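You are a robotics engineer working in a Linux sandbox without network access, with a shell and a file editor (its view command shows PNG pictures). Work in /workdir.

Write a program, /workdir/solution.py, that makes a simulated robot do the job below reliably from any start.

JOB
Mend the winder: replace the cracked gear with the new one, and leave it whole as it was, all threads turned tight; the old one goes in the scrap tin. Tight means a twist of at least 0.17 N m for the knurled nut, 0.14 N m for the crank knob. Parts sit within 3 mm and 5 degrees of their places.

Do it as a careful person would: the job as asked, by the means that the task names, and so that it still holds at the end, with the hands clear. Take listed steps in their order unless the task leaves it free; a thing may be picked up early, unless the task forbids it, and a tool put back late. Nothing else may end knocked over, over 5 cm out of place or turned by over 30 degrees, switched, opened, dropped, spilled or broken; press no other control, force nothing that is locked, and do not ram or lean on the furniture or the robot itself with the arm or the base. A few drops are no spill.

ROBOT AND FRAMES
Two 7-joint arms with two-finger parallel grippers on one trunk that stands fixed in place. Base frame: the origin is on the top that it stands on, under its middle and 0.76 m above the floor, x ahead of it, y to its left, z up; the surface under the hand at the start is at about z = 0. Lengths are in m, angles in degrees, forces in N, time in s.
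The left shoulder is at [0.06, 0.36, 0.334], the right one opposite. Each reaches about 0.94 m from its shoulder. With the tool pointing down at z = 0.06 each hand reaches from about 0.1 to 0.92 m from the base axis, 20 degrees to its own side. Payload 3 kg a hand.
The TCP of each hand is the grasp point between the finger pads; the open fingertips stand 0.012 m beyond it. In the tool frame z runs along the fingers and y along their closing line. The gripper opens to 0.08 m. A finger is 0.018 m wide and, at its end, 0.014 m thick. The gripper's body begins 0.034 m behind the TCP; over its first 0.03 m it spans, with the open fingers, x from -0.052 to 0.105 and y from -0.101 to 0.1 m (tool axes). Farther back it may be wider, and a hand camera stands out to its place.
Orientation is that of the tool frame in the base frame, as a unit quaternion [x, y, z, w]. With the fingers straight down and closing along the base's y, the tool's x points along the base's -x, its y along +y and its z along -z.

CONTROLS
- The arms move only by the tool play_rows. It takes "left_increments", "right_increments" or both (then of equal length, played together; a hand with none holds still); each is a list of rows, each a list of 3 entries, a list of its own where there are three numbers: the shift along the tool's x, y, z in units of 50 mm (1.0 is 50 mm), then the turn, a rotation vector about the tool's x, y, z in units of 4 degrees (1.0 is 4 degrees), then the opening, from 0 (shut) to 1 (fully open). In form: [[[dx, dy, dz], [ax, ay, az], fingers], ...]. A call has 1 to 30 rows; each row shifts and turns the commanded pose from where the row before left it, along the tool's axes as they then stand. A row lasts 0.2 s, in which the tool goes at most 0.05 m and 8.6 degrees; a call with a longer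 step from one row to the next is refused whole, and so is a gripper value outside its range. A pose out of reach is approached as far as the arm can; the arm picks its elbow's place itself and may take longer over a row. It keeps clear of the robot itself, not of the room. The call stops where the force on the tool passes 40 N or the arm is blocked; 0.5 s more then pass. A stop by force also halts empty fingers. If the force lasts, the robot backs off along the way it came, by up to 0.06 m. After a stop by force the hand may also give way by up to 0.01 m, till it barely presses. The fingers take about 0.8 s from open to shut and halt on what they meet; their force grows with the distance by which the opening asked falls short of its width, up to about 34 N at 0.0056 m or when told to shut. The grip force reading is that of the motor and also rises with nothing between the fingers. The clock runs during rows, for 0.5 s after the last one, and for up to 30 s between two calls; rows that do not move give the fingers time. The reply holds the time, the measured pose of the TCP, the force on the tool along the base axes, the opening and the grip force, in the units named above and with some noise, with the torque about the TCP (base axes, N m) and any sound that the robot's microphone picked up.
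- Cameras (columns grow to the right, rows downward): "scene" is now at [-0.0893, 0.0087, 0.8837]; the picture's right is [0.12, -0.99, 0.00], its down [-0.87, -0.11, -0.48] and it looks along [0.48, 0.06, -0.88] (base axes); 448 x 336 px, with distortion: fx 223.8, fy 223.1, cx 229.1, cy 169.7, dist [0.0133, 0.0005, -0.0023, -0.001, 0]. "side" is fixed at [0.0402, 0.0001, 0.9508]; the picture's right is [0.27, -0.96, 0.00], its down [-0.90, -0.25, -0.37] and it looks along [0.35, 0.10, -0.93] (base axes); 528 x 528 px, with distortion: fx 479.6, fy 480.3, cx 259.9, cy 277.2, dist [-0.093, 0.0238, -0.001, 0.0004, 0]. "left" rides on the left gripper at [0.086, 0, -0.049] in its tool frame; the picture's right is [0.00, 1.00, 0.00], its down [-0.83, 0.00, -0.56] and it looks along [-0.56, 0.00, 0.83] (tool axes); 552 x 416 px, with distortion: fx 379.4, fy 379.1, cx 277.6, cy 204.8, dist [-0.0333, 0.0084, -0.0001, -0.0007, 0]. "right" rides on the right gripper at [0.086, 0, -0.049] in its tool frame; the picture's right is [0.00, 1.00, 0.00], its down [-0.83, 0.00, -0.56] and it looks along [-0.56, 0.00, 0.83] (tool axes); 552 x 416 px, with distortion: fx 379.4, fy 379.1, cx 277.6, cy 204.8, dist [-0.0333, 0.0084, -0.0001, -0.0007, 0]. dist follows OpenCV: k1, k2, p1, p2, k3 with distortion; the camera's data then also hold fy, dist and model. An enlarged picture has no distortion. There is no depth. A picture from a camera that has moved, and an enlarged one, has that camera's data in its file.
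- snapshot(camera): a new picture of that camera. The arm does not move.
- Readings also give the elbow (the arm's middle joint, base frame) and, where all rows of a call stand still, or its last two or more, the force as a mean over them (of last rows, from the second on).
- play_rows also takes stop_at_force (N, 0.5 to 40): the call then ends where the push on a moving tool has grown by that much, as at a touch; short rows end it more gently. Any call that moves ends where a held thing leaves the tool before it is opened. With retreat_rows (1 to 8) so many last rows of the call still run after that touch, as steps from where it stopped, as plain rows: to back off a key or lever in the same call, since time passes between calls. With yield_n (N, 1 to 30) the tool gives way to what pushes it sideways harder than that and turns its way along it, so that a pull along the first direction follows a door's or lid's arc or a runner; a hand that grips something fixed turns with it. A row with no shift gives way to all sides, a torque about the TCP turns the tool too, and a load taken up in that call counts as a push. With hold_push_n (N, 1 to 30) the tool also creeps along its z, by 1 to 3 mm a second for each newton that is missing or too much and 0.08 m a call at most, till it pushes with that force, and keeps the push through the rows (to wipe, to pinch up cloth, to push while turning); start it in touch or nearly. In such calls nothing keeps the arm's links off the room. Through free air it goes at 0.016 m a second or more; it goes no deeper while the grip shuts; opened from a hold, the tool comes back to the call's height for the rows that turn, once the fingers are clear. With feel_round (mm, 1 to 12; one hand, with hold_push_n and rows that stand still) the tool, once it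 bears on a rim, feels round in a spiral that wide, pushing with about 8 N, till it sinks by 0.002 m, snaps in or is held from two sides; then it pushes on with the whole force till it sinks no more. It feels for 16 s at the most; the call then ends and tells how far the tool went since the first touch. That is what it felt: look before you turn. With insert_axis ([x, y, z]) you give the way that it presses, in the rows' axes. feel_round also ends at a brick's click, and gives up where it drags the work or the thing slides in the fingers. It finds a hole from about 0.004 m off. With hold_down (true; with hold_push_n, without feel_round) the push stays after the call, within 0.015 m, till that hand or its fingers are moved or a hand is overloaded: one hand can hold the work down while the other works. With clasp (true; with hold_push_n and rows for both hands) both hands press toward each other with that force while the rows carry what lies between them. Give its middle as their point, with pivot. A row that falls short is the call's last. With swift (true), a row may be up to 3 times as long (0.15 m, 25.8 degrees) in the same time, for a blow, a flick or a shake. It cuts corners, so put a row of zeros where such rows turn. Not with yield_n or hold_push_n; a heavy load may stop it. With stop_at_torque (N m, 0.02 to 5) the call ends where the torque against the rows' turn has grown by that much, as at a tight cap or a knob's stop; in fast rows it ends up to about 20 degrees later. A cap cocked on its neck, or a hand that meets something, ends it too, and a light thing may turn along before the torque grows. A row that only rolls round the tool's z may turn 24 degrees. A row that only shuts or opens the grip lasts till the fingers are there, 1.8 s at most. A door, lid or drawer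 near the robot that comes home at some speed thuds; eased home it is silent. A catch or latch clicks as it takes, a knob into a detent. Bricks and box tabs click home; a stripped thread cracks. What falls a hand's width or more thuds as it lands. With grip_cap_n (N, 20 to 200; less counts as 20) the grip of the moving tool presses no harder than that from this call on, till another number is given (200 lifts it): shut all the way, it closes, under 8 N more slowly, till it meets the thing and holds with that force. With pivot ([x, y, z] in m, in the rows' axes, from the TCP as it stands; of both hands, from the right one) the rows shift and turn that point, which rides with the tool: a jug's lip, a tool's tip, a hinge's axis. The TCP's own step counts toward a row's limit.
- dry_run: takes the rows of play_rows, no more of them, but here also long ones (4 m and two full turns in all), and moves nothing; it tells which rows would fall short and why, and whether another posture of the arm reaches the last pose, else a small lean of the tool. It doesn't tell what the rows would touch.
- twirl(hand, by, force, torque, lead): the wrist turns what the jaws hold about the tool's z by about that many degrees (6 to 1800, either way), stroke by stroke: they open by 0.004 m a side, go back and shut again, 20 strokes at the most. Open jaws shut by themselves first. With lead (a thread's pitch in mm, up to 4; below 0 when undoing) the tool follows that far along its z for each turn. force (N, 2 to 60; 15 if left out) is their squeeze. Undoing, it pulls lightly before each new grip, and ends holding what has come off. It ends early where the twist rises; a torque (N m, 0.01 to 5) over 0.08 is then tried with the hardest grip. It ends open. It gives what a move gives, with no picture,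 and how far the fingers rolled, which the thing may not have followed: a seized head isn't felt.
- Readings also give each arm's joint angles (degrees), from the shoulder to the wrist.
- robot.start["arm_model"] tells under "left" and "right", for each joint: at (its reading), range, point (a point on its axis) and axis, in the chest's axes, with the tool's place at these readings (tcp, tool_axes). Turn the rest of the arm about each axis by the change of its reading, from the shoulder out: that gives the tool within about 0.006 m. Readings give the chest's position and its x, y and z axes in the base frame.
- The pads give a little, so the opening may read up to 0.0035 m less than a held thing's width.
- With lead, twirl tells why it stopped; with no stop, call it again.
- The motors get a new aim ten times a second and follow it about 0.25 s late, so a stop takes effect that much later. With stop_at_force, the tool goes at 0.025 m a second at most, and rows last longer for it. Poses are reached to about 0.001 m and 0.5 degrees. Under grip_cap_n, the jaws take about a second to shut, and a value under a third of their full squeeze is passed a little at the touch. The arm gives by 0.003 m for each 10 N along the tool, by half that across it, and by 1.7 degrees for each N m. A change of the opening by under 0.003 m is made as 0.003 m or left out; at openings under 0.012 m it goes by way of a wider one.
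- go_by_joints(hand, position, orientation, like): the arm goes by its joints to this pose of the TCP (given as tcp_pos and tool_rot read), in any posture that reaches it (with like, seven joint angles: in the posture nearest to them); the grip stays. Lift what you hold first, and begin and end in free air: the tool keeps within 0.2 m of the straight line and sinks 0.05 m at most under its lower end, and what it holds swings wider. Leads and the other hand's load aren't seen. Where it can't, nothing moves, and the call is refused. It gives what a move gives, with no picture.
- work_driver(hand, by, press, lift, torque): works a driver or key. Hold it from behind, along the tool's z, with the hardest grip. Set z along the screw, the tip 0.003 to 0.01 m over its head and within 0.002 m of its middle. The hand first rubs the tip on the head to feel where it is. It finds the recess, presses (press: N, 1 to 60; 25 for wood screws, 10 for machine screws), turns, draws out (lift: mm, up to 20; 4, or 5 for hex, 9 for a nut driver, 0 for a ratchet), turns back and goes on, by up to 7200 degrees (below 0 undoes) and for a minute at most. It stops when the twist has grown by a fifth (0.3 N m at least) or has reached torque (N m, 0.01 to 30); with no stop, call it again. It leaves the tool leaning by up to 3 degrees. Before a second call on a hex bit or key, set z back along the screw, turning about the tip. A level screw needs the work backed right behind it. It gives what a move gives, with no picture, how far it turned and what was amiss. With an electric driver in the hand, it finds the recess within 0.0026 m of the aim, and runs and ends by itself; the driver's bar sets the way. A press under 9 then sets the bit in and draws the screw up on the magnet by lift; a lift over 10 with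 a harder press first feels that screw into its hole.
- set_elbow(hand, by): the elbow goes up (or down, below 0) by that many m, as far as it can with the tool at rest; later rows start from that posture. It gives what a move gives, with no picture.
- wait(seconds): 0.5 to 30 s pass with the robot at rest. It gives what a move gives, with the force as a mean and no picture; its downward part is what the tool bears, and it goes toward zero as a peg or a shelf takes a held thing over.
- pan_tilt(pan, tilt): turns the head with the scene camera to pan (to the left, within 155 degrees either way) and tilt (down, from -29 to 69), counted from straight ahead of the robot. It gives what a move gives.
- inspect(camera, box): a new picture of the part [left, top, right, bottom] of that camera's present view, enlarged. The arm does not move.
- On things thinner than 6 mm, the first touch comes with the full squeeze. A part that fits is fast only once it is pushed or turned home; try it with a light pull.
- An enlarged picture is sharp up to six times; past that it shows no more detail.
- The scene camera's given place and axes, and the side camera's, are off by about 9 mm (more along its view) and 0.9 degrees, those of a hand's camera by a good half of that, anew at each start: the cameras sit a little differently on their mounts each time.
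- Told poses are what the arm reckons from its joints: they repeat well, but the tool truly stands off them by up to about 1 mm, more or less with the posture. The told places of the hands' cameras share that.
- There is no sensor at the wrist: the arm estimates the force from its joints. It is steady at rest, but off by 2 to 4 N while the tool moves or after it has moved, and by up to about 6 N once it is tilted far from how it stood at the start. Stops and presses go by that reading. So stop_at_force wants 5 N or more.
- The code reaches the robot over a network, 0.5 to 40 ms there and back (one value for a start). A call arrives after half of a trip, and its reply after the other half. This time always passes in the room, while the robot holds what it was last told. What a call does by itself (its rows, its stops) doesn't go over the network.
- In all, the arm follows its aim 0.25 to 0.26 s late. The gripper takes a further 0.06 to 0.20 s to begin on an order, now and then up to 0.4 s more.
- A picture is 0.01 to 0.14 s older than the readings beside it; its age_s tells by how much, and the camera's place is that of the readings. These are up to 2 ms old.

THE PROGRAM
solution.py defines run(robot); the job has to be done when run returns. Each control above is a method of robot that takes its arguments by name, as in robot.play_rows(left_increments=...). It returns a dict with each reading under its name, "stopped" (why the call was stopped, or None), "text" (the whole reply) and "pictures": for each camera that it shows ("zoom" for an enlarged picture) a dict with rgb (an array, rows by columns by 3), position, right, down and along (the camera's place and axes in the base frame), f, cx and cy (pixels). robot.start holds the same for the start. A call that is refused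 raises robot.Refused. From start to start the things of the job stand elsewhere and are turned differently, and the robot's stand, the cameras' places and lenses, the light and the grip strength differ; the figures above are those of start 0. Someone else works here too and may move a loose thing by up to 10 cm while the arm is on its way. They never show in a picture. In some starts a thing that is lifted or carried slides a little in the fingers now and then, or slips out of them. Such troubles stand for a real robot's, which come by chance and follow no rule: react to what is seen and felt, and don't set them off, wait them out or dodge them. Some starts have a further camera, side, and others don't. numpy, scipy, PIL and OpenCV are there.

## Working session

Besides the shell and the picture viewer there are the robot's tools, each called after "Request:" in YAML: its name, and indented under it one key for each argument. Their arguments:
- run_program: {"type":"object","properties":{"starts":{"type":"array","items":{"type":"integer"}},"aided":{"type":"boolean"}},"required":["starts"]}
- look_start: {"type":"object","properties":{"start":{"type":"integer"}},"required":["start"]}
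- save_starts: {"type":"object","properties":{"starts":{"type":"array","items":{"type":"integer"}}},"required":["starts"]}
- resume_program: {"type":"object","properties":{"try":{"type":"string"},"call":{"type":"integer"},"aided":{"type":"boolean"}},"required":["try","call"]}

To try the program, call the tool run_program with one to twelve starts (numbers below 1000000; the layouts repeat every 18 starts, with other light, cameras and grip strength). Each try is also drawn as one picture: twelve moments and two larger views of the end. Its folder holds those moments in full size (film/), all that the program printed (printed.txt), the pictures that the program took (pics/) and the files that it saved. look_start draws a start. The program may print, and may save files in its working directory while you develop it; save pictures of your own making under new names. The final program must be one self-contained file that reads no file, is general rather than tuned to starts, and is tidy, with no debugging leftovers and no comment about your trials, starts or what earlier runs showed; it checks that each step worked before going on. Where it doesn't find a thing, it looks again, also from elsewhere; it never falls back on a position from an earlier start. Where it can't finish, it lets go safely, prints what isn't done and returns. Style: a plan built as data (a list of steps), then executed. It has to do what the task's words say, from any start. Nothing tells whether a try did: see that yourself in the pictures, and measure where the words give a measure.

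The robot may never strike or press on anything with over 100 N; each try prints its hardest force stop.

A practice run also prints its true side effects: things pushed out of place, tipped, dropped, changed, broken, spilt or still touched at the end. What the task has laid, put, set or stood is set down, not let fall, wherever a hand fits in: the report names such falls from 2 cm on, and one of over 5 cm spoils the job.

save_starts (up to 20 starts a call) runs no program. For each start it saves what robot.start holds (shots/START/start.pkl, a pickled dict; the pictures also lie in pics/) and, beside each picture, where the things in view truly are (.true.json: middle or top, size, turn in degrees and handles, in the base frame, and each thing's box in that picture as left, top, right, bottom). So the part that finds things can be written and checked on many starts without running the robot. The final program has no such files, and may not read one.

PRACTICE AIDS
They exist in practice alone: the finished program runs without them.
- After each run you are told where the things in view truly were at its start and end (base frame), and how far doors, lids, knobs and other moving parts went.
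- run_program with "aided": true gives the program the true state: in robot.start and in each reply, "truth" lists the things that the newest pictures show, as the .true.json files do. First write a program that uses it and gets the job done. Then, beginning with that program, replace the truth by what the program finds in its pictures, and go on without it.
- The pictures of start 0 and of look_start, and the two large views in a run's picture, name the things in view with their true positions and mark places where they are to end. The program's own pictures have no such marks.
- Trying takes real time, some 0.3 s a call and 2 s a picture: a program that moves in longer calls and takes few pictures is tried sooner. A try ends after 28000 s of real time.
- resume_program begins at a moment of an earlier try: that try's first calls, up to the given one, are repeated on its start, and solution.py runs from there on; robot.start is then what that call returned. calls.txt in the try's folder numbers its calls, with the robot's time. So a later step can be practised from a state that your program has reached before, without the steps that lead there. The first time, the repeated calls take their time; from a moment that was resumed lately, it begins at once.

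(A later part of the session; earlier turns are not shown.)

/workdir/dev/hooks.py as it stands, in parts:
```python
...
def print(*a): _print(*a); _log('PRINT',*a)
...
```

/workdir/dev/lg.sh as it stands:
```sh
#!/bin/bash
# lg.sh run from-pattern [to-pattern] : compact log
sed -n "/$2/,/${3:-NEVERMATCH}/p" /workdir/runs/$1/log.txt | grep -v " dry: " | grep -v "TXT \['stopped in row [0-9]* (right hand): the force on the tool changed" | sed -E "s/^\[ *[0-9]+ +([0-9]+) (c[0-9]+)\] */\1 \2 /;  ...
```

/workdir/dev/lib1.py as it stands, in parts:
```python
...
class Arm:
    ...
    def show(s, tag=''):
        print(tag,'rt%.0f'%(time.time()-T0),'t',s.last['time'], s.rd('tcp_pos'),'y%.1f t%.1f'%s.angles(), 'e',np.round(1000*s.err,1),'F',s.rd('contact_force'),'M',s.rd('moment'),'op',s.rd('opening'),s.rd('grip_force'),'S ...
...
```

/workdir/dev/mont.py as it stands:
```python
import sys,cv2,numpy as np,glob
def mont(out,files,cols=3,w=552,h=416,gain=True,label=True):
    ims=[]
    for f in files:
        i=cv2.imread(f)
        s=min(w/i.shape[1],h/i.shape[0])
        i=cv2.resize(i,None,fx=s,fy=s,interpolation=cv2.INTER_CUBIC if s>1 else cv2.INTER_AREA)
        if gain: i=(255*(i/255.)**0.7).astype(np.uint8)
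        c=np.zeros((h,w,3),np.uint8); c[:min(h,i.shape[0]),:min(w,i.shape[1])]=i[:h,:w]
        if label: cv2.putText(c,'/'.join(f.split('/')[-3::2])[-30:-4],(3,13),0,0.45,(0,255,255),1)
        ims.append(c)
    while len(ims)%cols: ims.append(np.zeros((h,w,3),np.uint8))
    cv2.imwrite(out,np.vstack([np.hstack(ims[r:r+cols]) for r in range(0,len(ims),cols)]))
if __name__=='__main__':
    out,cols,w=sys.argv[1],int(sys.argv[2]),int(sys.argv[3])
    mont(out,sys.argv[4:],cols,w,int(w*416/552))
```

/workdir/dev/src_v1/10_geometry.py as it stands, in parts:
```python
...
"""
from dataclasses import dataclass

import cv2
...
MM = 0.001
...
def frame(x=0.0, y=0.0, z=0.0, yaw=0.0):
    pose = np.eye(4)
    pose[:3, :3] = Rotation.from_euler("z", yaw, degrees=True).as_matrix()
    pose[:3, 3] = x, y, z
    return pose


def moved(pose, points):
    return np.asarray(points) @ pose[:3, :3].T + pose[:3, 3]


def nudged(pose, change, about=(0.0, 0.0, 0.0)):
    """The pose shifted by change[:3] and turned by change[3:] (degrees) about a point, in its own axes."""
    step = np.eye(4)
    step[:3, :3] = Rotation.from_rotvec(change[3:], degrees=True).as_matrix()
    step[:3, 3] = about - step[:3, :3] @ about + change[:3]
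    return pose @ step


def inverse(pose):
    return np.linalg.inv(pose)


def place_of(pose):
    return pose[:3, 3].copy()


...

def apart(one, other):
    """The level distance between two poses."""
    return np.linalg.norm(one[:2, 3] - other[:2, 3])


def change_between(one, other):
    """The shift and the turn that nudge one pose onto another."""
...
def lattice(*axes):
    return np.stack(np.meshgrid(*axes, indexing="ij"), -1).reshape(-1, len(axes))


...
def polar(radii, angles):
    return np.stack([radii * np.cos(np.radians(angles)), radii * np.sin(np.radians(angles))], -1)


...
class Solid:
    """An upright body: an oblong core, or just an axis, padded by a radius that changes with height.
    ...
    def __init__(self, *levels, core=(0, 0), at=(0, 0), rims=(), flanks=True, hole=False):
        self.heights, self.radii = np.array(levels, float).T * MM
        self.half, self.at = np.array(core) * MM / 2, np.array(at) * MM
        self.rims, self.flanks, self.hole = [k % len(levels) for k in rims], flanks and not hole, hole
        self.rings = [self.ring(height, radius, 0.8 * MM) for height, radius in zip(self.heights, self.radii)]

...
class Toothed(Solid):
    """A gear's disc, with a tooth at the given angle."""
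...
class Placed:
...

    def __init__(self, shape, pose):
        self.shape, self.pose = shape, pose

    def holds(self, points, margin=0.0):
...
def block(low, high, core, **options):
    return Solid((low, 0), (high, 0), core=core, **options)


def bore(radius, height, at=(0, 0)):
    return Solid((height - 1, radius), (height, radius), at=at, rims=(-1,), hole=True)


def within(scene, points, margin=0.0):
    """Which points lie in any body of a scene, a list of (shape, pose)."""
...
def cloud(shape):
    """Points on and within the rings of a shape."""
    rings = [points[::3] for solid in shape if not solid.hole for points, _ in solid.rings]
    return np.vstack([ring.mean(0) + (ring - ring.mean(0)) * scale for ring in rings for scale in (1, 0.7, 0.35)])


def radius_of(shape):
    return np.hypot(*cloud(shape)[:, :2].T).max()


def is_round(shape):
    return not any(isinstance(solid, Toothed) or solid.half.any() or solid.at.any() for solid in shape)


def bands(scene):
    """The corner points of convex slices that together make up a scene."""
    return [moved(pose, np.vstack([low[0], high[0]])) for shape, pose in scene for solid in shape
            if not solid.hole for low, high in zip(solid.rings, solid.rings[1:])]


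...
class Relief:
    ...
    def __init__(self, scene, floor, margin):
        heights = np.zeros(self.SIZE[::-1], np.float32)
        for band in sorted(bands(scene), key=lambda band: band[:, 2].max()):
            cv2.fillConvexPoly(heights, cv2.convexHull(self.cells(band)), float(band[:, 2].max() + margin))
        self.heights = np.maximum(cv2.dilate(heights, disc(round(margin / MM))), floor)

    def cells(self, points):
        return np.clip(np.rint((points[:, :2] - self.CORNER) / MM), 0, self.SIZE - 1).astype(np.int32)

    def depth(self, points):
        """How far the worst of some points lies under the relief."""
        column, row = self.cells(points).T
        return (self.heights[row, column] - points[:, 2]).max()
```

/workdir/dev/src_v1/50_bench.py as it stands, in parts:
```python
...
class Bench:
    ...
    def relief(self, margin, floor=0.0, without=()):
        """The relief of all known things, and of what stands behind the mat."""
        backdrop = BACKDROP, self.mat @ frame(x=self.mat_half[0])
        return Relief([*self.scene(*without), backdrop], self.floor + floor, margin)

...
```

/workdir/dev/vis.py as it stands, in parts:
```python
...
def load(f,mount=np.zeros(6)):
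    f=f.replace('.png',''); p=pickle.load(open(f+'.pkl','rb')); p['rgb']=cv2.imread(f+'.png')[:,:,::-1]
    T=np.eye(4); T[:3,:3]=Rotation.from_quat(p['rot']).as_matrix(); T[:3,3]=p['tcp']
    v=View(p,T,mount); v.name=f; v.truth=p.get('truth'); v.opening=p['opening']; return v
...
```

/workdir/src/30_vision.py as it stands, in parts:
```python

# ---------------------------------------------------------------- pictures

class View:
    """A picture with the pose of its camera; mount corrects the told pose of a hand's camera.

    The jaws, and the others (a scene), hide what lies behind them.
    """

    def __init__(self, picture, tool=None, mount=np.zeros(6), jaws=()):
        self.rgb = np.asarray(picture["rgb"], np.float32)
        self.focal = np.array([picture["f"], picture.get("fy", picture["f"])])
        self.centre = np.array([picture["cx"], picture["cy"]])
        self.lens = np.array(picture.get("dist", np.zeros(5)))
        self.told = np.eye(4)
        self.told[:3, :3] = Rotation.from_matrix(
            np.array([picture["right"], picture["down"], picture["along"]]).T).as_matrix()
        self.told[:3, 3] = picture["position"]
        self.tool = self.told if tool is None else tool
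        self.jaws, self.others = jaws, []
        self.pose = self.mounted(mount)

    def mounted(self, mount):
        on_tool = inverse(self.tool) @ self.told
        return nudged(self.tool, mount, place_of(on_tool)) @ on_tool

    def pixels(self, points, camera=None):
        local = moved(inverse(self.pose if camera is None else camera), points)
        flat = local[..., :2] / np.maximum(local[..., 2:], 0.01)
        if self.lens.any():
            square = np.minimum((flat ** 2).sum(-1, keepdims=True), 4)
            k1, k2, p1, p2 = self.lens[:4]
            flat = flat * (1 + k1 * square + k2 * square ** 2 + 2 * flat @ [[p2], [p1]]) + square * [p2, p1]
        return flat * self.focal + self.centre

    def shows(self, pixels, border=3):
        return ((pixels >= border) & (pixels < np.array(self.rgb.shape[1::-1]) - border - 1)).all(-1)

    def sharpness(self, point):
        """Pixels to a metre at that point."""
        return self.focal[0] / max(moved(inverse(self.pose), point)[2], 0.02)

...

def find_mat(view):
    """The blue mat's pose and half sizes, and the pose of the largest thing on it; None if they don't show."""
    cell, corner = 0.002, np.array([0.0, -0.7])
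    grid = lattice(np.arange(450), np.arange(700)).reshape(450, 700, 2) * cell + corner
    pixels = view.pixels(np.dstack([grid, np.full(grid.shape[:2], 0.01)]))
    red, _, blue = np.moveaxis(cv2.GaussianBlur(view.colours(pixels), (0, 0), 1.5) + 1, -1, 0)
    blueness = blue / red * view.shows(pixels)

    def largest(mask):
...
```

```bash
cd /workdir && cp -r src dev/src_v2 && ls runs | tail -30 && ls runs/021_start10 | grep -v pkl | head -60 && W=220 dev/lg.sh 021_start10 "STEP 9" | grep -v " play " | head -40
```

```text
012_start11
012_start5
013_start7
014_start7
016_start0
016_start7
017_start0
017_start11
017_start5
017_start8
018_start5
019_start0
019_start11
019_start14
019_start5
019_start7
019_start8
020_start7
021_start1
021_start10
021_start12
021_start13
021_start15
021_start16
021_start17
021_start2
021_start3
021_start4
021_start6
021_start9
001_cal.jpg
002_cal.jpg
003_cal.jpg
004_cal.jpg
005_cal.jpg
006_cal.jpg
007_cal.jpg
008_cal.jpg
009_cal.jpg
010_scan_tin.jpg
011_tin.jpg
012_tin.jpg
013_scan_tin.jpg
014_tin.jpg
015_scan_new_gear.jpg
016_new_gear.jpg
017_cone.jpg
018_hand_cone.jpg
019_hand_cone.jpg
020_cone.jpg
021_knob.jpg
022_hand_knob.jpg
023_hand_knob.jpg
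024_knob.jpg
025_crank.jpg
026_hand_crank.jpg
027_hand_crank.jpg
028_crank.jpg
029_right_nut.jpg
030_hand_right_nut.jpg
031_hand_right_nut.jpg
032_right_nut.jpg
033_left_nut.jpg
034_hand_left_nut.jpg
035_scan_left_nut.jpg
036_left_nut.jpg
037_left_nut.jpg
038_scan_left_nut.jpg
039_left_nut.jpg
040_left_nut.jpg
041_scan_left_nut.jpg
042_left_nut.jpg
043_left_nut.jpg
044_scan_left_nut.jpg
045_left_nut.jpg
046_left_nut.jpg
047_scan_left_nut.jpg
048_left_nut.jpg
049_left_nut.jpg
050_scan_left_nut.jpg
051_left_nut.jpg
052_left_nut.jpg
053_scan_left_nut.jpg
054_left_nut.jpg
055_left_nut.jpg
056_scan_left_nut.jpg
057_left_nut.jpg
058_left_nut.jpg
059_scan_left_nut.jpg
060_scan_left_nut.jpg
290 c153 === STEP 9 take off left nut
295 c156 033_left_nut OK sup [0.67, 0.99] [356.5 312. 56.3] y0.3 d [1.7 0.2 0.2] y0.0 base d [1.8 0.2 0.] y0.0 TRUE [0.355, 0.312, 0.062] y-90.0 t0 [0.056, 0.068]
375 c185 034_hand_left_nut sup 0.99 shift [0.56 -0.12 -0.42] turn [0.31 0.25 0.] TRUE [0.356, 0.311, 0.071] y-48.0 t0 [0.065, 0.077]
380 c190 TXT ['stopped in row 10 (right hand): the held thing left the tool; the commanded pose is now the measured one']
380 c190 PRINT take off left nut: stopped in row 10 (right hand): the held thing left the tool; the commanded pose is now the measured one
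387 c195 035_scan_left_nut [('[230.5 296.1 8.3] y0.0', 0.82), ('[261.4 272.6 8.3] y0.0', 0.68), ('[268.8 242.8 8.2] y0.0', 0.64), ('[268.8 242.8 8.2] y0.0', 0.63), ('[133.9 283.7 8.3] y-0.0', 0.29)]
396 c227 036_left_nut NOT SEEN sup [0.42] [230.5 296.1 8.3] y0.0 d [0. 0. 0.] y0.0 base d [0. 0. 0.] y-0.0 TRUE [0.21, 0.193, 0.012] y-118.0 t33 [-0.003, 0.026]
402 c235 037_left_nut NOT SEEN sup [0.31] [261.4 272.6 8.3] y0.0 d [0. 0. 0.] y-0.0 base d [0. 0. 0.] y-0.0 TRUE [0.21, 0.193, 0.012] y-118.0 t33 [-0.003, 0.026]
406 c239 038_scan_left_nut [('[161.2 125.8 8.3] y-0.0', 0.66), ('[213.9 192.4 8.2] y0.0', 0.59), ('[209.8 192.8 8.2] y0.0', 0.54), ('[161.4 423.1 8.2] y0.0', 0.24), ('[159.1 424. 8.3] y-0.0', 0.21)]
413 c243 039_left_nut NOT SEEN sup [0.07] [161.2 125.8 8.3] y-0.0 d [0. 0. 0.] y-0.0 base d [0. 0. 0.] y-0.0 TRUE [0.21, 0.193, 0.012] y-118.0 t33 [-0.003, 0.026]
415 c247 040_left_nut NOT SEEN sup [0.37] [213.9 192.4 8.2] y0.0 d [-0. 0. 0.] y0.0 base d [0. 0. 0.] y-0.0 TRUE [0.21, 0.193, 0.012] y-118.0 t33 [-0.003, 0.026]
420 c251 041_scan_left_nut [('[259.3 102.8 8.3] y-0.0', 0.78), ('[386.7 -163.9 8.3] y-0.0', 0.6), ('[281.4 -164. 8.3] y0.0', 0.58), ('[281.7 -196.9 8.3] y0.0', 0.47), ('[335.6 -248.3 8.3] y0.0', 0.42)]
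426 c255 042_left_nut NOT SEEN sup [0.37] [259.3 102.8 8.3] y-0.0 d [0. -0. 0.] y0.0 base d [0. 0. 0.] y-0.0 TRUE [0.21, 0.193, 0.012] y-118.0 t33 [-0.003, 0.026]
430 c259 043_left_nut NOT SEEN sup [0.44] [386.7 -163.9 8.3] y-0.0 d [-0. 0. 0.] y0.0 base d [0. 0. 0.] y-0.0 TRUE [0.461, 0.009, 0.014] y-95.0 t0 [0.008, 0.02]
435 c270 044_scan_left_nut [('[280.6 -121.6 8.3] y-0.0', 0.8), ('[515.6 219.8 8.3] y-0.0', 0.63), ('[313.6 -126.4 8.3] y-0.0', 0.56), ('[529.4 -102.8 8.3] y0.0', 0.41), ('[533.9 -77.8 8.3] y-0.0', 0.33)]
441 c274 045_left_nut NOT SEEN sup [0.45] [280.6 -121.6 8.3] y-0.0 d [0. 0. 0.] y0.0 base d [0. 0. 0.] y-0.0 TRUE [0.461, 0.009, 0.014] y-95.0 t0 [0.008, 0.02]
449 c279 046_left_nut NOT SEEN sup [0.28] [515.6 219.8 8.3] y-0.0 d [0. 0. 0.] y-0.0 base d [0. 0. 0.] y-0.0 TRUE [0.461, 0.009, 0.014] y-95.0 t0 [0.008, 0.02]
452 c283 047_scan_left_nut [('[525.2 62.8 8.3] y-0.0', 0.65), ('[530.4 59.5 8.3] y0.0', 0.55), ('[323.2 485.9 8.3] y0.0', 0.52), ('[538.3 470.3 8.3] y0.0', 0.46), ('[540.3 444.6 8.3] y-0.0', 0.27)]
458 c287 048_left_nut NOT SEEN sup [0.43] [525.2 62.8 8.3] y-0.0 d [-0. 0. 0.] y0.0 base d [0. 0. 0.] y-0.0 TRUE [0.461, 0.009, 0.014] y-95.0 t0 [0.008, 0.02]
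460 c291 049_left_nut NOT SEEN sup [0.36] [530.4 59.5 8.3] y0.0 d [-0. 0. 0.] y-0.0 base d [0. 0. 0.] y-0.0 TRUE [0.461, 0.009, 0.014] y-95.0 t0 [0.008, 0.02]
463 c295 050_scan_left_nut [('[281.4 156.7 8.3] y-0.0', 0.66), ('[304.3 -237.6 8.4] y-0.0', 0.48), ('[304.3 -237.6 8.3] y-0.0', 0.47), ('[277.7 -194.2 8.3] y0.0', 0.46), ('[261.8 -260.1 8.3] y-0.0', 0.37)]
469 c299 051_left_nut NOT SEEN sup [0.43] [281.4 156.7 8.3] y-0.0 d [0. 0. 0.] y-0.0 base d [0. 0. 0.] y-0.0 TRUE [0.21, 0.193, 0.012] y-118.0 t33 [-0.003, 0.026]
475 c303 052_left_nut NOT SEEN sup [0.45] [304.3 -237.6 8.4] y-0.0 d [0. -0. 0.] y-0.0 base d [0. 0. 0.] y-0.0 TRUE [0.461, 0.009, 0.014] y-95.0 t0 [0.008, 0.02]
482 c314 053_scan_left_nut [('[432.7 342.7 8.3] y0.0', 0.83), ('[240.4 369.2 8.3] y0.0', 0.73), ('[218.4 189.6 8.4] y0.0', 0.57), ('[176.3 354.2 8.3] y0.0', 0.22), ('[195.8 368. 8.3] y-0.0', 0.21)]
492 c319 054_left_nut NOT SEEN sup [0.14] [432.7 342.7 8.3] y0.0 d [0. -0. -0.] y-0.0 base d [0. 0. 0.] y-0.0 TRUE [0.21, 0.193, 0.012] y-118.0 t33 [-0.003, 0.026]
499 c365 055_left_nut NOT SEEN sup [0.3] [240.4 369.2 8.3] y0.0 d [0. 0. 0.] y-0.0 base d [0. 0. 0.] y-0.0 TRUE [0.21, 0.193, 0.012] y-118.0 t33 [-0.003, 0.026]
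508 c374 056_scan_left_nut [('[235.4 -8.9 8.3] y0.0', 0.88), ('[237.4 154.6 8.2] y0.0', 0.67), ('[214.5 193.2 8.3] y0.0', 0.64), ('[169.1 105.9 8.3] y-0.0', 0.29), ('[171.6 530.5 8.3] y0.0', 0.18)]
518 c379 057_left_nut NOT SEEN sup [0.21] [235.4 -8.9 8.3] y0.0 d [0. -0. -0.] y0.0 base d [0. 0. 0.] y-0.0 TRUE [0.21, 0.193, 0.012] y-118.0 t33 [-0.003, 0.026]
521 c383 058_left_nut NOT SEEN sup [0.29] [237.4 154.6 8.2] y0.0 d [-0. 0. 0.] y0.0 base d [0. 0. 0.] y-0.0 TRUE [0.21, 0.193, 0.012] y-118.0 t33 [-0.003, 0.026]
528 c387 059_scan_left_nut [('[146.5 -235.4 8.3] y0.0', 0.82), ('[146.5 -235.4 8.3] y0.0', 0.82), ('[218.2 185.1 8.4] y-0.0', 0.56), ('[218.2 185.4 8.4] y0.0', 0.55), ('[267.8 -256.2 8.4] y-0.0', 0.39)]
528 c492 PRINT take off left nut: the left nut is nowhere to be seen
543 c497 060_scan_left_nut [('[258.1 109.6 8.3] y0.0', 0.69), ('[281.2 -164.2 8.3] y0.0', 0.6), ('[265. 80.8 8.2] y0.0', 0.57), ('[335.2 -247.9 8.3] y0.0', 0.42), ('[281.5 -197.8 8.3] y0.0', 0.38)]
550 c501 061_left_nut NOT SEEN sup [0.25] [258.1 109.6 8.3] y0.0 d [-0. 0. 0.] y-0.0 base d [0. 0. 0.] y-0.0 TRUE [0.21, 0.193, 0.012] y-118.0 t33 [-0.003, 0.026]
554 c505 062_left_nut NOT SEEN sup [0.45] [281.2 -164.2 8.3] y0.0 d [0. 0. 0.] y-0.0 base d [0. 0. 0.] y-0.0 TRUE [0.461, 0.009, 0.014] y-95.0 t0 [0.008, 0.02]
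558 c509 063_scan_left_nut [('[230.5 295.6 8.3] y-0.0', 0.88), ('[234.7 295.3 8.3] y-0.0', 0.88), ('[268.7 241.9 8.2] y0.0', 0.68), ('[268.8 242. 8.2] y0.0', 0.68), ('[130. 286.8 8.3] y-0.0', 0.31)]
567 c555 064_left_nut NOT SEEN sup [0.36] [230.5 295.6 8.3] y-0.0 d [0. 0. 0.] y0.0 base d [0. 0. 0.] y-0.0 TRUE [0.21, 0.193, 0.012] y-118.0 t33 [-0.003, 0.026]
571 c601 065_left_nut NOT SEEN sup [0.42] [234.7 295.3 8.3] y-0.0 d [0. 0. 0.] y0.0 base d [0. 0. 0.] y-0.0 TRUE [0.21, 0.193, 0.012] y-118.0 t33 [-0.003, 0.026]
574 c605 066_scan_left_nut [('[214.3 192. 8.2] y0.0', 0.59), ('[208.8 192.4 8.3] y0.0', 0.33), ('[152.8 430.6 8.3] y0.0', 0.24), ('[160.3 423.5 8.3] y0.0', 0.24), ('[192.6 425.1 8.3] y0.0', 0.16)]
581 c609 067_left_nut NOT SEEN sup [0.42] [214.3 192. 8.2] y0.0 d [0. 0. 0.] y0.0 base d [0. 0. 0.] y-0.0 TRUE [0.21, 0.193, 0.012] y-118.0 t33 [-0.003, 0.026]
586 c620 068_scan_left_nut [('[270.5 161.9 8.3] y0.0', 0.79), ('[256.9 -160.1 8.3] y-0.0', 0.53), ('[301.5 -239.4 8.3] y0.0', 0.52), ('[301.5 -239.4 8.3] y0.0', 0.51), ('[277.8 -194.2 8.3] y-0.0', 0.48)]
```

```bash
cd /workdir && R=runs/021_start10; python3 dev/mont.py /tmp/m.png 3 552 $R/035_scan_left_nut.jpg $R/038_scan_left_nut.jpg $R/040_left_nut.jpg $R/041_scan_left_nut.jpg $R/044_scan_left_nut.jpg $R/056_scan_left_nut.jpg; ls $R/film | head -20; ls runs/019_start0 | grep jpg | tail -12
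```

```text
00_0s.png
01_28s.png
02_75s.png
03_103s.png
04_165s.png
05_219s.png
06_320s.png
07_397s.png
08_561s.png
09_695s.png
10_909s.png
11_999s.png
089_crank.jpg
090_crank.jpg
091_scan_crank.jpg
092_crank.jpg
093_scan_crank.jpg
094_crank.jpg
095_crank.jpg
096_scan_crank.jpg
097_crank.jpg
098_crank.jpg
099_scan_crank.jpg
100_crank.jpg
```

View /tmp/m.png

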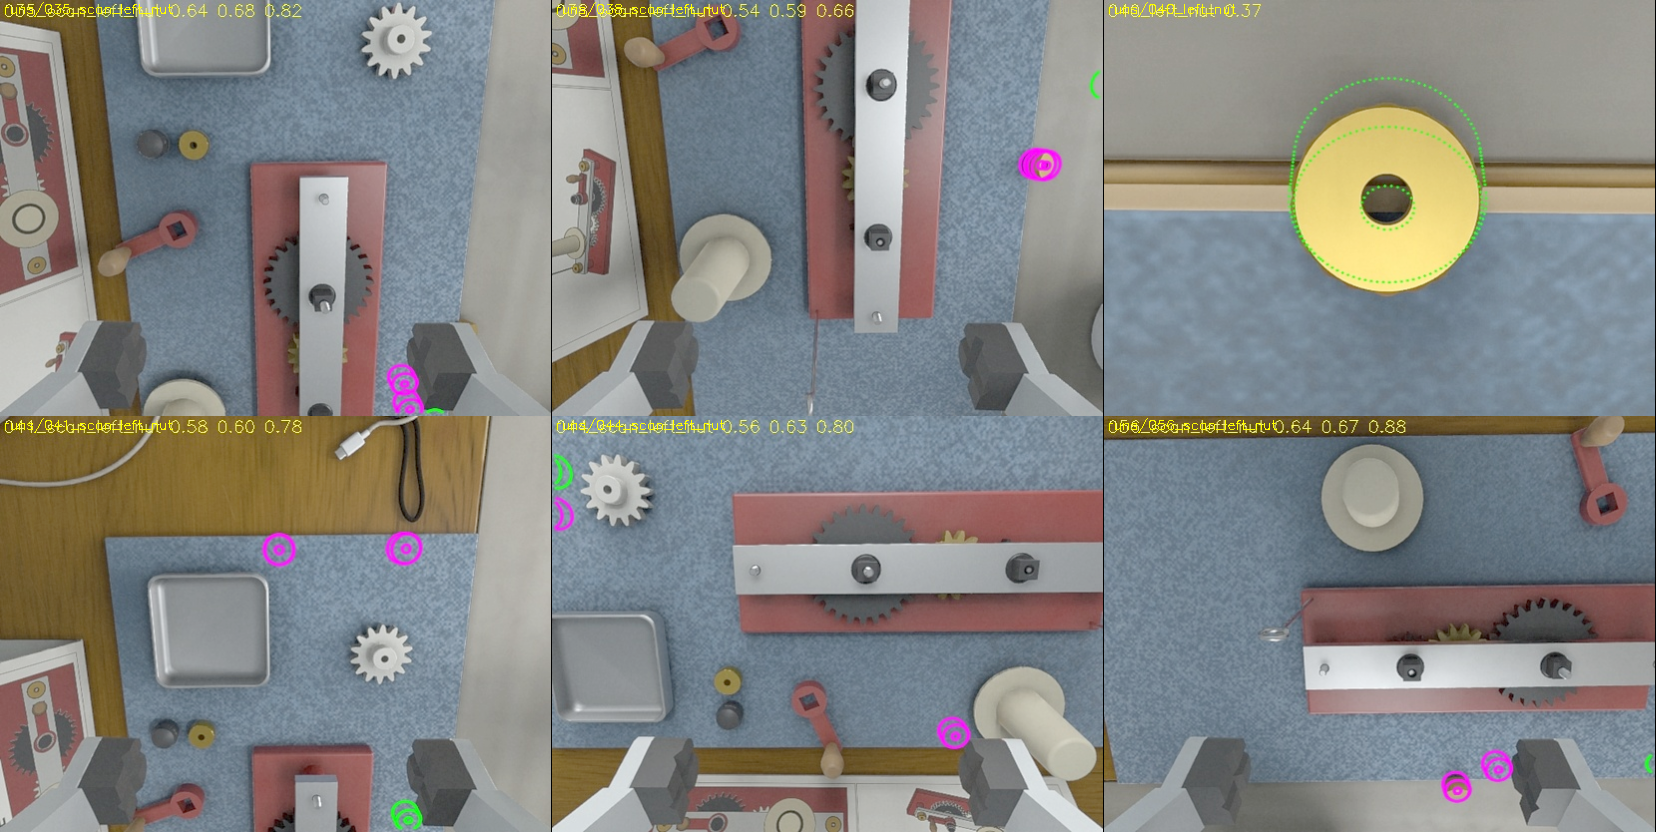

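```bash
cd /workdir && python3 - <<'EOF'
import re
def sub(path, old, new, count=1):
    s=open(path).read()
    assert s.count(old)>=1, (path, old)
    assert count!=1 or s.count(old)==1, (path, old, s.count(old))
    open(path,'w').write(s.replace(old,new))
G='src/10_geometry.py'
sub(G,'''from dataclasses import dataclass
''','''from contextlib import suppress
from dataclasses import dataclass
''')
sub(G,'''def inverse(pose):''','''def turned(pose, turn, about=(0.0, 0.0, 0.0)):
    return nudged(pose, np.r_[0, 0, 0, turn], about)


def inverse(pose):''')
sub(G,'''def apart(one, other):
    """The level distance between two poses."""
    return np.linalg.norm(one[:2, 3] - other[:2, 3])


''','')
sub(G,'''[k % len(levels) for k in rims], flanks and not hole, hole''','''[k % len(levels) for k in rims], flanks, hole''')
sub(G,'''    return Solid((height - 1, radius), (height, radius), at=at, rims=(-1,), hole=True)''',
'''    return Solid((height - 1, radius), (height, radius), at=at, rims=(-1,), flanks=False, hole=True)''')
sub(G,'''    def __init__(self, shape, pose):
        self.shape, self.pose = shape, pose
''','''    def __init__(self, shape, pose):
        self.shape, self.pose = shape, pose
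''')
sub(G,'''def radius_of(shape):''','''def middle_of(points):
    return (points.min(0) + points.max(0)) / 2


def radius_of(shape):''')
sub(G,'''        return np.clip(np.rint((points[:, :2] - self.CORNER) / MM), 0, self.SIZE - 1).astype(np.int32)

    def depth(self, points):
        """How far the worst of some points lies under the relief."""
        column, row = self.cells(points).T
        return (self.heights[row, column] - points[:, 2]).max()
''','''        return np.clip(np.rint((points[:, :2] - self.CORNER) / MM), 0, self.SIZE - 1).astype(np.int32)

    def under(self, points):
        column, row = self.cells(points).T
        return self.heights[row, column]

    def depth(self, points):
        """How far the worst of some points lies below the relief."""
        return (self.under(points) - points[:, 2]).max()
''')
sub(G,'''        heights = np.zeros(self.SIZE[::-1], np.float32)
''','''        heights = np.full(self.SIZE[::-1], floor, np.float32)
''')
EOF
cat > src/20_shapes.py <<'EOF'


# ---------------------------------------------------------------- the things

def stud(height, tip=2.0):
    return [Solid((0, 3), (height - 1.6, 3), (height, tip), rims=(-1,))]


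def shafted(teeth):
    return [Toothed(teeth, 0), Solid((10, 10.5), (31.5, 10.5), (32, 10), rims=(-1,)),
            Solid((32, 0.3), (44.8, 0.3), core=(13.4, 13.4), rims=(-1,))]


def fingers(opening):
    return [block(low, high, (width, thick), at=(0, side * (opening / MM + thick) / 2))
            for side in (-1, 1) for low, high, width, thick in ((-8, 12, 18, 14), (-34, -8, 20, 28))]


STUD_V, CRANK_V, IDLER_V, CONE_V = 132, -50, 21, 64     # places along the winder
HANDLE = 0, -53.3, 36                                   # the thick of the crank's handle

BASE = [Solid((0, 0.1), (0.4, 1.5), (1.5, 2.6), (3, 3), (13, 3), (14.5, 2.6), (15.6, 1.5), (16, 0.1), core=(109, 304)),
        Solid((16, 10), (38, 10), at=(0, -STUD_V), rims=(-1,)), Solid((16, 10), (38, 10), at=(0, STUD_V), rims=(-1,)),
        Solid((16, 2), (122, 2), at=(50, 145)), Solid((122, 2), (142, 2), core=(0, 16), at=(50, 145), flanks=False)]
PLATE = [block(0, 10, (36, 296), rims=(0, 1)), bore(11.3, 10, (0, CRANK_V)), bore(11.3, 10, (0, CONE_V)),
         bore(3.75, 10, (0, -STUD_V)), bore(3.75, 10, (0, STUD_V))]
NUT = [Solid((0, 12.1), (1.2, 12.5), (10.7, 12.5), (11.9, 11.85), rims=(0, -1)), bore(3.35, 0), bore(3.35, 11.9)]
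KNOB = [Solid((0, 12.1), (1.2, 12.4), (10.7, 12.4), (11.9, 11.85), (15.8, 10.5), rims=(0, -2, -1)), bore(3.35, 0)]
CRANK = [Solid((0, 16), (12.7, 16), rims=(0, -1)), block(0, 12.7, (15, 15), rims=(0, -1), flanks=False, hole=True),
         Solid((1.9, 0.5), (3.9, 2.5), (9, 2.5), (11, 0.5), core=(10.6, 45), at=(0, -37)),
         Solid((11, 4.9), (30.4, 9.3), (36.3, 10.4), (46.5, 7.5), (48, 5.8), at=HANDLE[:2])]
CONE = [Solid((0, 14), (15, 14), flanks=False), Solid((15, 40), (18, 40), rims=(-1,)),
        Solid((18, 20.8), (93, 17.2), (95.5, 14.7))]
GEAR = [Toothed(14, 90), Solid((10, 10.2), (19.7, 10.2), (20.5, 9.6), rims=(-1,)), bore(3.4, 0), bore(3.4, 20.5)]
TIN = [Solid((0, 8.6), (3, 11.6), (18.3, 12.4), (20.3, 11.4), core=(76.8, 76.8), hole=True),
       block(0, 3, (88, 88), flanks=False),
       *[block(3, 20, np.where(at, 2, 86), at=at, flanks=False) for at in ((48, 0), (-48, 0), (0, 48), (0, -48))]]
BACKDROP = [block(0, 40, (300, 1400), at=(170, 0)), block(0, 270, (300, 1400), at=(195, 0))]
HAND = [block(-64, -34, (40, 202)), block(-140, -64, (58, 204)), block(-76, -40, (26, 34), at=(-39, 0)),
        block(-80, -62, (44, 30), at=(45, 0)), block(-80, -44, (42, 44), at=(84.5, 0))]


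@dataclass
class Hold:
    """How the hand takes a part: it pinches it at a height (mm), or at another point if it has fallen over.

    yaw and tilt are the hand's while the part is on the winder; a keyed part is taken that way
    wherever it stands.
    """
    height: float
    yaw: float = 0.0
    tilt: float = 0.0
    keyed: bool = False
    fallen: tuple = None


@dataclass
class Thread:
    """The twist that makes a part tight, and the yaws between which the hand has room to turn it."""
    twist: float
    room: tuple = (0, 240)


@dataclass(eq=False)
class Thing:
    """Something on the bench."""
    name: str
    shape: list
    seat: tuple = None          # where it sits on the winder: mm along it, and above its foot
    bearer: str = None          # what it sits on there
    entry: float = 0.0          # how far it goes down on the bearer, in mm
    turn: float = 0.0           # how it is turned on the bearer
    period: float = 360.0       # the turn after which it fits again
    doubt: float = 0.0          # the turn within which it may have to be felt for
    thread: Thread = None
    hold: Hold = None
    spot: tuple = None          # where it waits: mm across and along the winder, and the hand's yaw
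    wobble: float = 0.1         # how far it may lean where it stands
    rests: tuple = (0,)         # the angles by which it may lie tipped about its y axis
    pose: np.ndarray = None
    mounted: bool = True        # it is on the winder
    upset: bool = False         # it may lie in any way, at any height
    missing: bool = False       # it has to be looked for


def things_of_the_job():
    def gear(name, **more):
        return Thing(name, GEAR, (IDLER_V, 16), "idler pin", 21, period=360 / 14, doubt=12,
                     hold=Hold(18.5, 90, fallen=(0, 0, 5)), spot=(-30, -220, 90), rests=(0, 90, 150, 180), **more)

    def nut(side, along, **more):
        return Thing(f"{side} nut", NUT, (along, 48), f"{side} stud", 11, period=1, rests=(0, 90), **more)

    things = [
        Thing("base", BASE, (0, 0)),
        Thing("right stud", stud(21), (-STUD_V, 38)),
        Thing("left stud", stud(21), (STUD_V, 38)),
        Thing("crank pin", stud(11), (CRANK_V, 61)),
        Thing("idler pin", stud(21, 1.5), (IDLER_V, 16)),
        Thing("large gear", shafted(26), (CRANK_V, 16)),
        Thing("small gear", [*shafted(10), bore(3.4, 44.8)], (CONE_V, 16)),
        gear("cracked gear"),
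        gear("new gear", mounted=False),
        Thing("plate", PLATE, (0, 38), "base", 24, hold=Hold(6.5, 90, keyed=True), spot=(-103, 0, 90)),
        nut("right", -STUD_V, thread=Thread(0.17), hold=Hold(7.5), spot=(110, -172, 0)),
        nut("left", STUD_V, thread=Thread(0.17, (-40, 70)), hold=Hold(8.2, 15, -12), spot=(130, -20, 0)),
        Thing("crank", CRANK, (CRANK_V, 48.5), "large gear", 24, doubt=6, wobble=3, rests=(0, -87, 87),
              hold=Hold(8.8, 248, keyed=True, fallen=HANDLE), spot=(124, -92, 0)),
        Thing("knob", KNOB, (CRANK_V, 62.4), "crank pin", 10, period=1, rests=(0, 90, 180),
              thread=Thread(0.14), hold=Hold(7), spot=(146, -172, 0)),
        Thing("cone", CONE, (CONE_V, 48.7), "small gear", 13, period=90, doubt=48, rests=(0, 30, 107),
              hold=Hold(71), spot=(130, 115, 20)),
        Thing("tin", TIN, period=90, mounted=False),
    ]
    return {thing.name: thing for thing in things}
EOF
python3 - <<'EOF'
s=open('/workdir/src/30_vision.py').read()
tail=s[s.index('def find_mat(view):'):]
head='''

# ---------------------------------------------------------------- pictures

EDGE_CONTRAST = 2.5


def told_pose(picture):
    pose = frame(*picture["position"])
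    pose[:3, :3] = Rotation.from_matrix(np.array([picture["right"], picture["down"], picture["along"]]).T).as_matrix()
    return pose


class View:
    """A picture, taken by a camera that is mounted on a tool or else stands where it is told to.

    The tool's jaws, and the others (a scene), hide what lies behind them.
    """

    def __init__(self, picture, tool=np.eye(4), mount=None, jaws=()):
        self.rgb = np.asarray(picture["rgb"], np.float32)
        self.focal = np.array([picture["f"], picture.get("fy", picture["f"])])
        self.centre = np.array([picture["cx"], picture["cy"]])
        self.lens = np.array(picture.get("dist", np.zeros(5)))
        self.tool, self.jaws, self.others = tool, jaws, []
        self.pose = told_pose(picture) if mount is None else tool @ mount

    def pixels(self, points, camera=None):
        local = moved(inverse(self.pose if camera is None else camera), points)
        flat = local[..., :2] / np.maximum(local[..., 2:], 0.01)
        if self.lens.any():
            square = np.minimum((flat ** 2).sum(-1, keepdims=True), 4)
            k1, k2, p1, p2 = self.lens[:4]
            flat = flat * (1 + k1 * square + k2 * square ** 2 + 2 * flat @ [[p2], [p1]]) + square * [p2, p1]
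        return flat * self.focal + self.centre

    def shows(self, pixels, border=3):
        return ((pixels >= border) & (pixels < np.array(self.rgb.shape[1::-1]) - border - 1)).all(-1)

    def sharpness(self, point):
        """Pixels to a metre at that point."""
        return self.focal[0] / max(moved(inverse(self.pose), point)[2], 0.02)

    def hidden(self, points, scene):
        ways = place_of(self.pose) - points
        ways /= np.linalg.norm(ways, axis=1, keepdims=True)
        steps = np.r_[0.7, 1.5:12:1.5, 12:190:2.5] * MM
        path = points[:, None] + ways[:, None] * steps[:, None]
        return within(scene, path.reshape(-1, 3), -0.1 * MM).reshape(len(points), len(steps)).any(1)

    def edges(self, shape, pose, most=700, whole=False):
        """The edge points of a shape that this picture should show, and their directions.

        With whole, those that it would show if it were large enough and nothing were in the way.
        """
        eye = moved(inverse(pose), place_of(self.pose))
        points, ways = (np.vstack(each) for each in zip(*[e for solid in shape for e in solid.edges(eye)]))
        keep = np.flatnonzero(self.shows(self.pixels(moved(pose, points))) | whole)
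        keep = keep[np.linspace(0, len(keep) - 1, min(len(keep), most)).astype(int)]
        others = [] if whole else [*self.others, (self.jaws, self.tool)]
        keep = keep[~self.hidden(moved(pose, points[keep]), [(shape, pose), *others])]
        return points[keep], ways[keep]

    def normals(self, pose, points, ways):
        pixels = self.pixels(moved(pose, points))
        along = self.pixels(moved(pose, points + ways * 0.1 * MM)) - pixels
        along /= np.linalg.norm(along, axis=1, keepdims=True) + 1e-9
        return pixels, along[:, ::-1] * [1, -1]

    def colours(self, pixels):
        grid = np.asarray(pixels, np.float32)
        return cv2.remap(self.rgb, grid.reshape(len(grid), -1, 2), None, cv2.INTER_LINEAR,
                         borderMode=cv2.BORDER_REPLICATE).reshape(grid.shape[:-1] + (3,))

    def nearest_edges(self, pixels, normals, span):
        """For each point, how far along its normal the best edge lies (pixels), and its contrast."""
        offsets = np.arange(-np.ceil(span) - 2, np.ceil(span) + 2.1, 0.5)
        line = pixels[:, None] + offsets[:, None] * normals[:, None]
        beside = normals[:, None, ::-1] * [1, -1]
        profile = np.mean([self.colours(line + k * beside) for k in (-2, -1, 0, 1, 2)], 0)
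        profile = (profile[:, :-2] + 2 * profile[:, 1:-1] + profile[:, 2:]) / 4
        slope, offsets = np.linalg.norm(profile[:, 2:] - profile[:, :-2], axis=2), offsets[2:-2]
        before, here, after = slope[:, :-2], slope[:, 1:-1], slope[:, 2:]
        merit = np.sqrt(here) * ((here >= before) & (here > after)) * np.exp(-(offsets[1:-1] / span) ** 2)
        best = np.arange(len(pixels)), merit.argmax(1)
        bend = np.minimum(before[best] - 2 * here[best] + after[best], -1e-6)
        fine = np.clip((before[best] - after[best]) / (2 * bend), -0.5, 0.5)
        return offsets[1:-1][best[1]] + 0.5 * fine, here[best] * (merit[best] > 0)

    def edge_maps(self, spread, mask=1):
        """How much of an edge there is near each pixel, for eight directions of its normal."""
        smooth = cv2.GaussianBlur(self.rgb, (0, 0), 1.0)
        across, down = (cv2.Sobel(smooth, cv2.CV_32F, *order, scale=1 / 8) for order in ((1, 0), (0, 1)))
        slopes = [np.linalg.norm(across * x + down * y, axis=2) * mask
                  for x, y in polar(1.0, np.arange(8) * 22.5).astype(np.float32)]
        maps = [np.maximum(slopes[k] - slopes[k - 4], 0) for k in range(8)]
        return np.stack([cv2.GaussianBlur(each / (each + 4), (0, 0), max(spread, 1.0)) for each in maps])

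    def unexplained(self):
        """A mask that leaves out the jaws, and the edges of the others."""
        mask = np.ones(self.rgb.shape[:2], np.uint8)
        for band in bands([(self.jaws, self.tool)]):
            cv2.fillConvexPoly(mask, cv2.convexHull(np.rint(self.pixels(band)).astype(np.int32)), 0)
        for shape, pose in self.others:
            width = round(2 + 0.8 * MM * self.sharpness(place_of(pose)))
            for pixel in np.rint(self.pixels(moved(pose, self.edges(shape, pose, 3000)[0]))).astype(int):
                cv2.circle(mask, pixel.tolist(), width, 0, -1)
        return mask


# ---------------------------------------------------------------- fitting shapes to pictures

def rank(view, maps, shape, trials, shifts, whole=False):
    """The best of some poses and their shifts, by how well a shape's edges lie on the picture's; with its merit."""
    best = trials[0], 0.0
    for trial in trials:
        points, ways = view.edges(shape, trial, 200 if whole else 400, whole)
        if len(points) < 15:
            continue
        normals = view.normals(trial, points, ways)[1]
        layer = np.rint(np.degrees(np.arctan2(normals[:, 1], normals[:, 0])) / 22.5).astype(int) % 8
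        pixels = view.pixels(moved(trial, points) + shifts[:, None])
        shown = view.shows(pixels, 0)
        column, row = np.moveaxis(np.rint(pixels).astype(int) * shown[..., None], -1, 0)
        merits = np.where(shown, maps[layer, row, column], 0).mean(1)
        if merits.max() > best[1]:
            best = frame(*shifts[merits.argmax()]) @ trial, merits.max()
    return best


def best_of(fits, count):
    return sorted(fits, key=lambda fit: -fit[1])[:count]


def capture(view, shape, pose, reach, turns=(0,), ways=np.eye(3)[:2]):
    """Lay a shape roughly on the picture's edges, by a shift within reach along some ways and one of some turns."""
    shifts = lattice(*[np.linspace(-reach, reach, 21)] * len(ways)) @ ways
    maps = view.edge_maps(0.06 * reach * view.sharpness(place_of(pose)))
    return rank(view, maps, shape, [pose @ frame(yaw=turn) for turn in turns], shifts)[0]


def turns_within(shape, angle, step):
    """Turns up to angle either way, so close that no point of the shape skips more than step."""
    count = 0 if is_round(shape) else int(np.ceil(np.radians(angle) * radius_of(shape) / step))
    return np.arange(-count, count + 1) * angle / max(count, 1)


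def pair_up(view, shape, pose, span):
    """Model edge points with the picture's edges within span (m) of them."""
    points, ways = view.edges(shape, pose)
    if len(points) < 15:
        return None
    pixels, normals = view.normals(pose, points, ways)
    scale = view.sharpness(moved(pose, points.mean(0)))
    offsets, contrast = view.nearest_edges(pixels, normals, max(span * scale, 1.5))
    tolerance = max(0.3 * span * scale, 0.5)
    weights = contrast ** 2 / (contrast ** 2 + (2 * EDGE_CONTRAST) ** 2)
    support = np.mean((contrast > EDGE_CONTRAST) & (np.abs(offsets) < max(0.3 * MM * scale, 0.8)))
    return points, normals, (pixels * normals).sum(1) + offsets, weights, tolerance, support


def misfit(view, pairs, pose, camera=None):
    points, normals, goals, weights, tolerance, _ = pairs
    errors = ((view.pixels(moved(pose, points), camera) * normals).sum(1) - goals) / tolerance
    return np.sign(errors) * np.sqrt(weights * np.log1p(errors ** 2) / 2)


def refine(view, shape, pose, freedom, spans=(1.5, 1.0, 0.6, 0.4)):
    """Fit a shape's pose to the edges in a picture; freedom is how far it may give in its six ways.

    Returns the pose, and its support: the share of the shape's edges that the picture bears out.
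    """
    change = np.zeros(6)
    for span in spans:
        pairs = pair_up(view, shape, nudged(pose, change * freedom), span * MM)
        if not pairs:
            return pose, 0.0
        change = least_squares(lambda trial: np.r_[trial, misfit(view, pairs, nudged(pose, trial * freedom))],
                               change, x_scale="jac", max_nfev=15).x
    pose = nudged(pose, change * freedom)
    pairs = pair_up(view, shape, pose, 0.4 * MM)
    return pose, pairs[-1] if pairs else 0.0


def freedom_of(shape, level=0.02, upright=0.00005, lean=0.05):
    return np.array([level, level, upright, lean, lean, 0.01 if is_round(shape) else 20])


def stride_for(shape):
    """The step in which a picture is searched for a shape."""
    return np.clip(radius_of(shape) / 9, 0.002, 0.007)


def attitudes(thing, tip):
    """The poses of a thing that lies tipped on level ground, turned every way, with its middle over the origin."""
    pose = turned(np.eye(4), (0, tip, 0))
    points = moved(pose, cloud(thing.shape))
    middle = middle_of(points)
    pose = frame(-middle[0], -middle[1], -points[:, 2].min()) @ pose
    period = 360 if tip % 180 else 1 if is_round(thing.shape) else thing.period
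    arc = np.radians(period) * np.hypot(*(points - middle)[:, :2].T).max()
    count = int(np.ceil(arc / (1.5 * stride_for(thing.shape))))
    return [frame(yaw=yaw) @ pose for yaw in np.arange(count) * period / count]


def scan(view, thing, area, ground):
    """Rough poses of a thing within an area (a pose and half sizes), with their merits.

    ground gives the height on which it would lie at some points.
    """
    (middle, half), step = area, stride_for(thing.shape)
    maps = view.edge_maps(0.6 * step * view.sharpness(place_of(middle)), view.unexplained())
    rests = [attitudes(thing, tip) for tip in (thing.rests if thing.upset else (0,))]
    counts, steps = np.ceil(np.array(half) / (10 * step)), np.arange(-10, 11) * step
    found = []
    for corner in lattice(*[(np.arange(count) - (count - 1) / 2) * 20 * step for count in counts], [0]):
        places = moved(middle, corner + lattice(steps, steps, [0]))
        places[:, 2] = ground(places)
        centre = places.mean(0)
        if view.shows(view.pixels(places)).any():
            found += [rank(view, maps, thing.shape, [frame(*centre) @ pose for pose in poses], places - centre, True)
                      for poses in rests]
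    return found


def polish(view, shape, poses):
    """The best fit, in all six ways, that can be reached from some rough poses by ever finer trials."""
    points, mask, step = cloud(shape), view.unexplained(), 1.5 * stride_for(shape)
    middle = middle_of(points)
    levers = np.sqrt(((points - middle) ** 2 @ (1 - np.eye(3))).max(0))
    swings = lattice([-1, 0, 1], [-1, 0, 1], [0] if is_round(shape) else [-1, 0, 1]) * np.degrees(1.5 / levers)
    sight = moved(poses[0], middle) - place_of(view.pose)
    shifts = lattice(*[np.linspace(-1.5, 1.5, 7)] * 2, [-3, 0, 3]) @ [*np.eye(3)[:2], sight / np.linalg.norm(sight)]
    while step > 0.0007:
        maps = view.edge_maps(0.4 * step * view.sharpness(place_of(poses[0])), mask)
        poses = [rank(view, maps, shape, [turned(pose, swing * step, middle) for swing in swings], shifts * step,
                      True)[0] for pose in poses]
        step *= 0.7
    return best_of([refine(view, shape, pose, freedom_of(shape, upright=0.02, lean=20)) for pose in poses], 1)[0]


CALIBRATION_FREEDOM = np.array([[0.02, 0.02, 0.002, 0.1, 0.1, 5], [0.005, 0.005, 0.005, 0.6, 0.6, 0.6]])


def calibrate(views, mount, shape, pose, reach):
    """A camera's true mount, with the pose and the support of one shape that all its views show."""
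    guesses = [refine(view, shape, capture(view, shape, pose, reach, (-1.5, 0, 1.5)),
                      np.array([0.02, 0.02, 0.01, 0.5, 0.5, 5]))[0] for view in views]

    def mended(change):
        return map(nudged, (pose, mount), change.reshape(2, 6) * CALIBRATION_FREEDOM)

    def errors(change):
        trial, camera = mended(change)
        return np.concatenate([change] + [misfit(view, (*pairs[:4], pairs[4] * give, 0), trial, view.tool @ camera)
                                          for view, pairs in paired])

    change = np.zeros(12)
    for span, give in ((0.8, 12), (1.2, 1), (0.8, 1), (0.5, 1), (0.4, 1)):
        paired = [(view, pair_up(view, shape, guess, span * MM)) for view, guess in zip(views, guesses)]
        paired = [(view, pairs) for view, pairs in paired if pairs]
        change = least_squares(errors, change, x_scale="jac", max_nfev=25).x
        guess, camera = mended(change)
        guesses = [guess] * len(views)
        for view in views:
            view.pose = view.tool @ camera
    return camera, guess, np.median([pairs[-1] for _, pairs in paired] or [0.0])


'''
open('/workdir/src/30_vision.py','w').write(head+tail)
EOF
python3 - <<'EOF'
import pickle
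d=pickle.load(open('/workdir/runs/021_start10/038_scan_left_nut.pkl','rb')); print(d.keys()); print(d['state'].keys()); print(d['truth'][0])
EOF
```

```text
dict_keys(['rgb', 'focal', 'centre', 'lens', 'told', 'tool', 'pose', 'fits', 'truth', 'state'])
dict_keys(['things', 'mat', 'mat_half', 'mount', 'held', 'in_hand', 'as_seen', 'stance', 'aim', 'opening', 'calls'])
{'name': 'large gear', 'centre': [0.356, 0.129, 0.047], 'size': [0.097, 0.097, 0.045], 'yaw': -89.0, 'tilt': 0, 'foot_top_z': [0.024, 0.069]}
```

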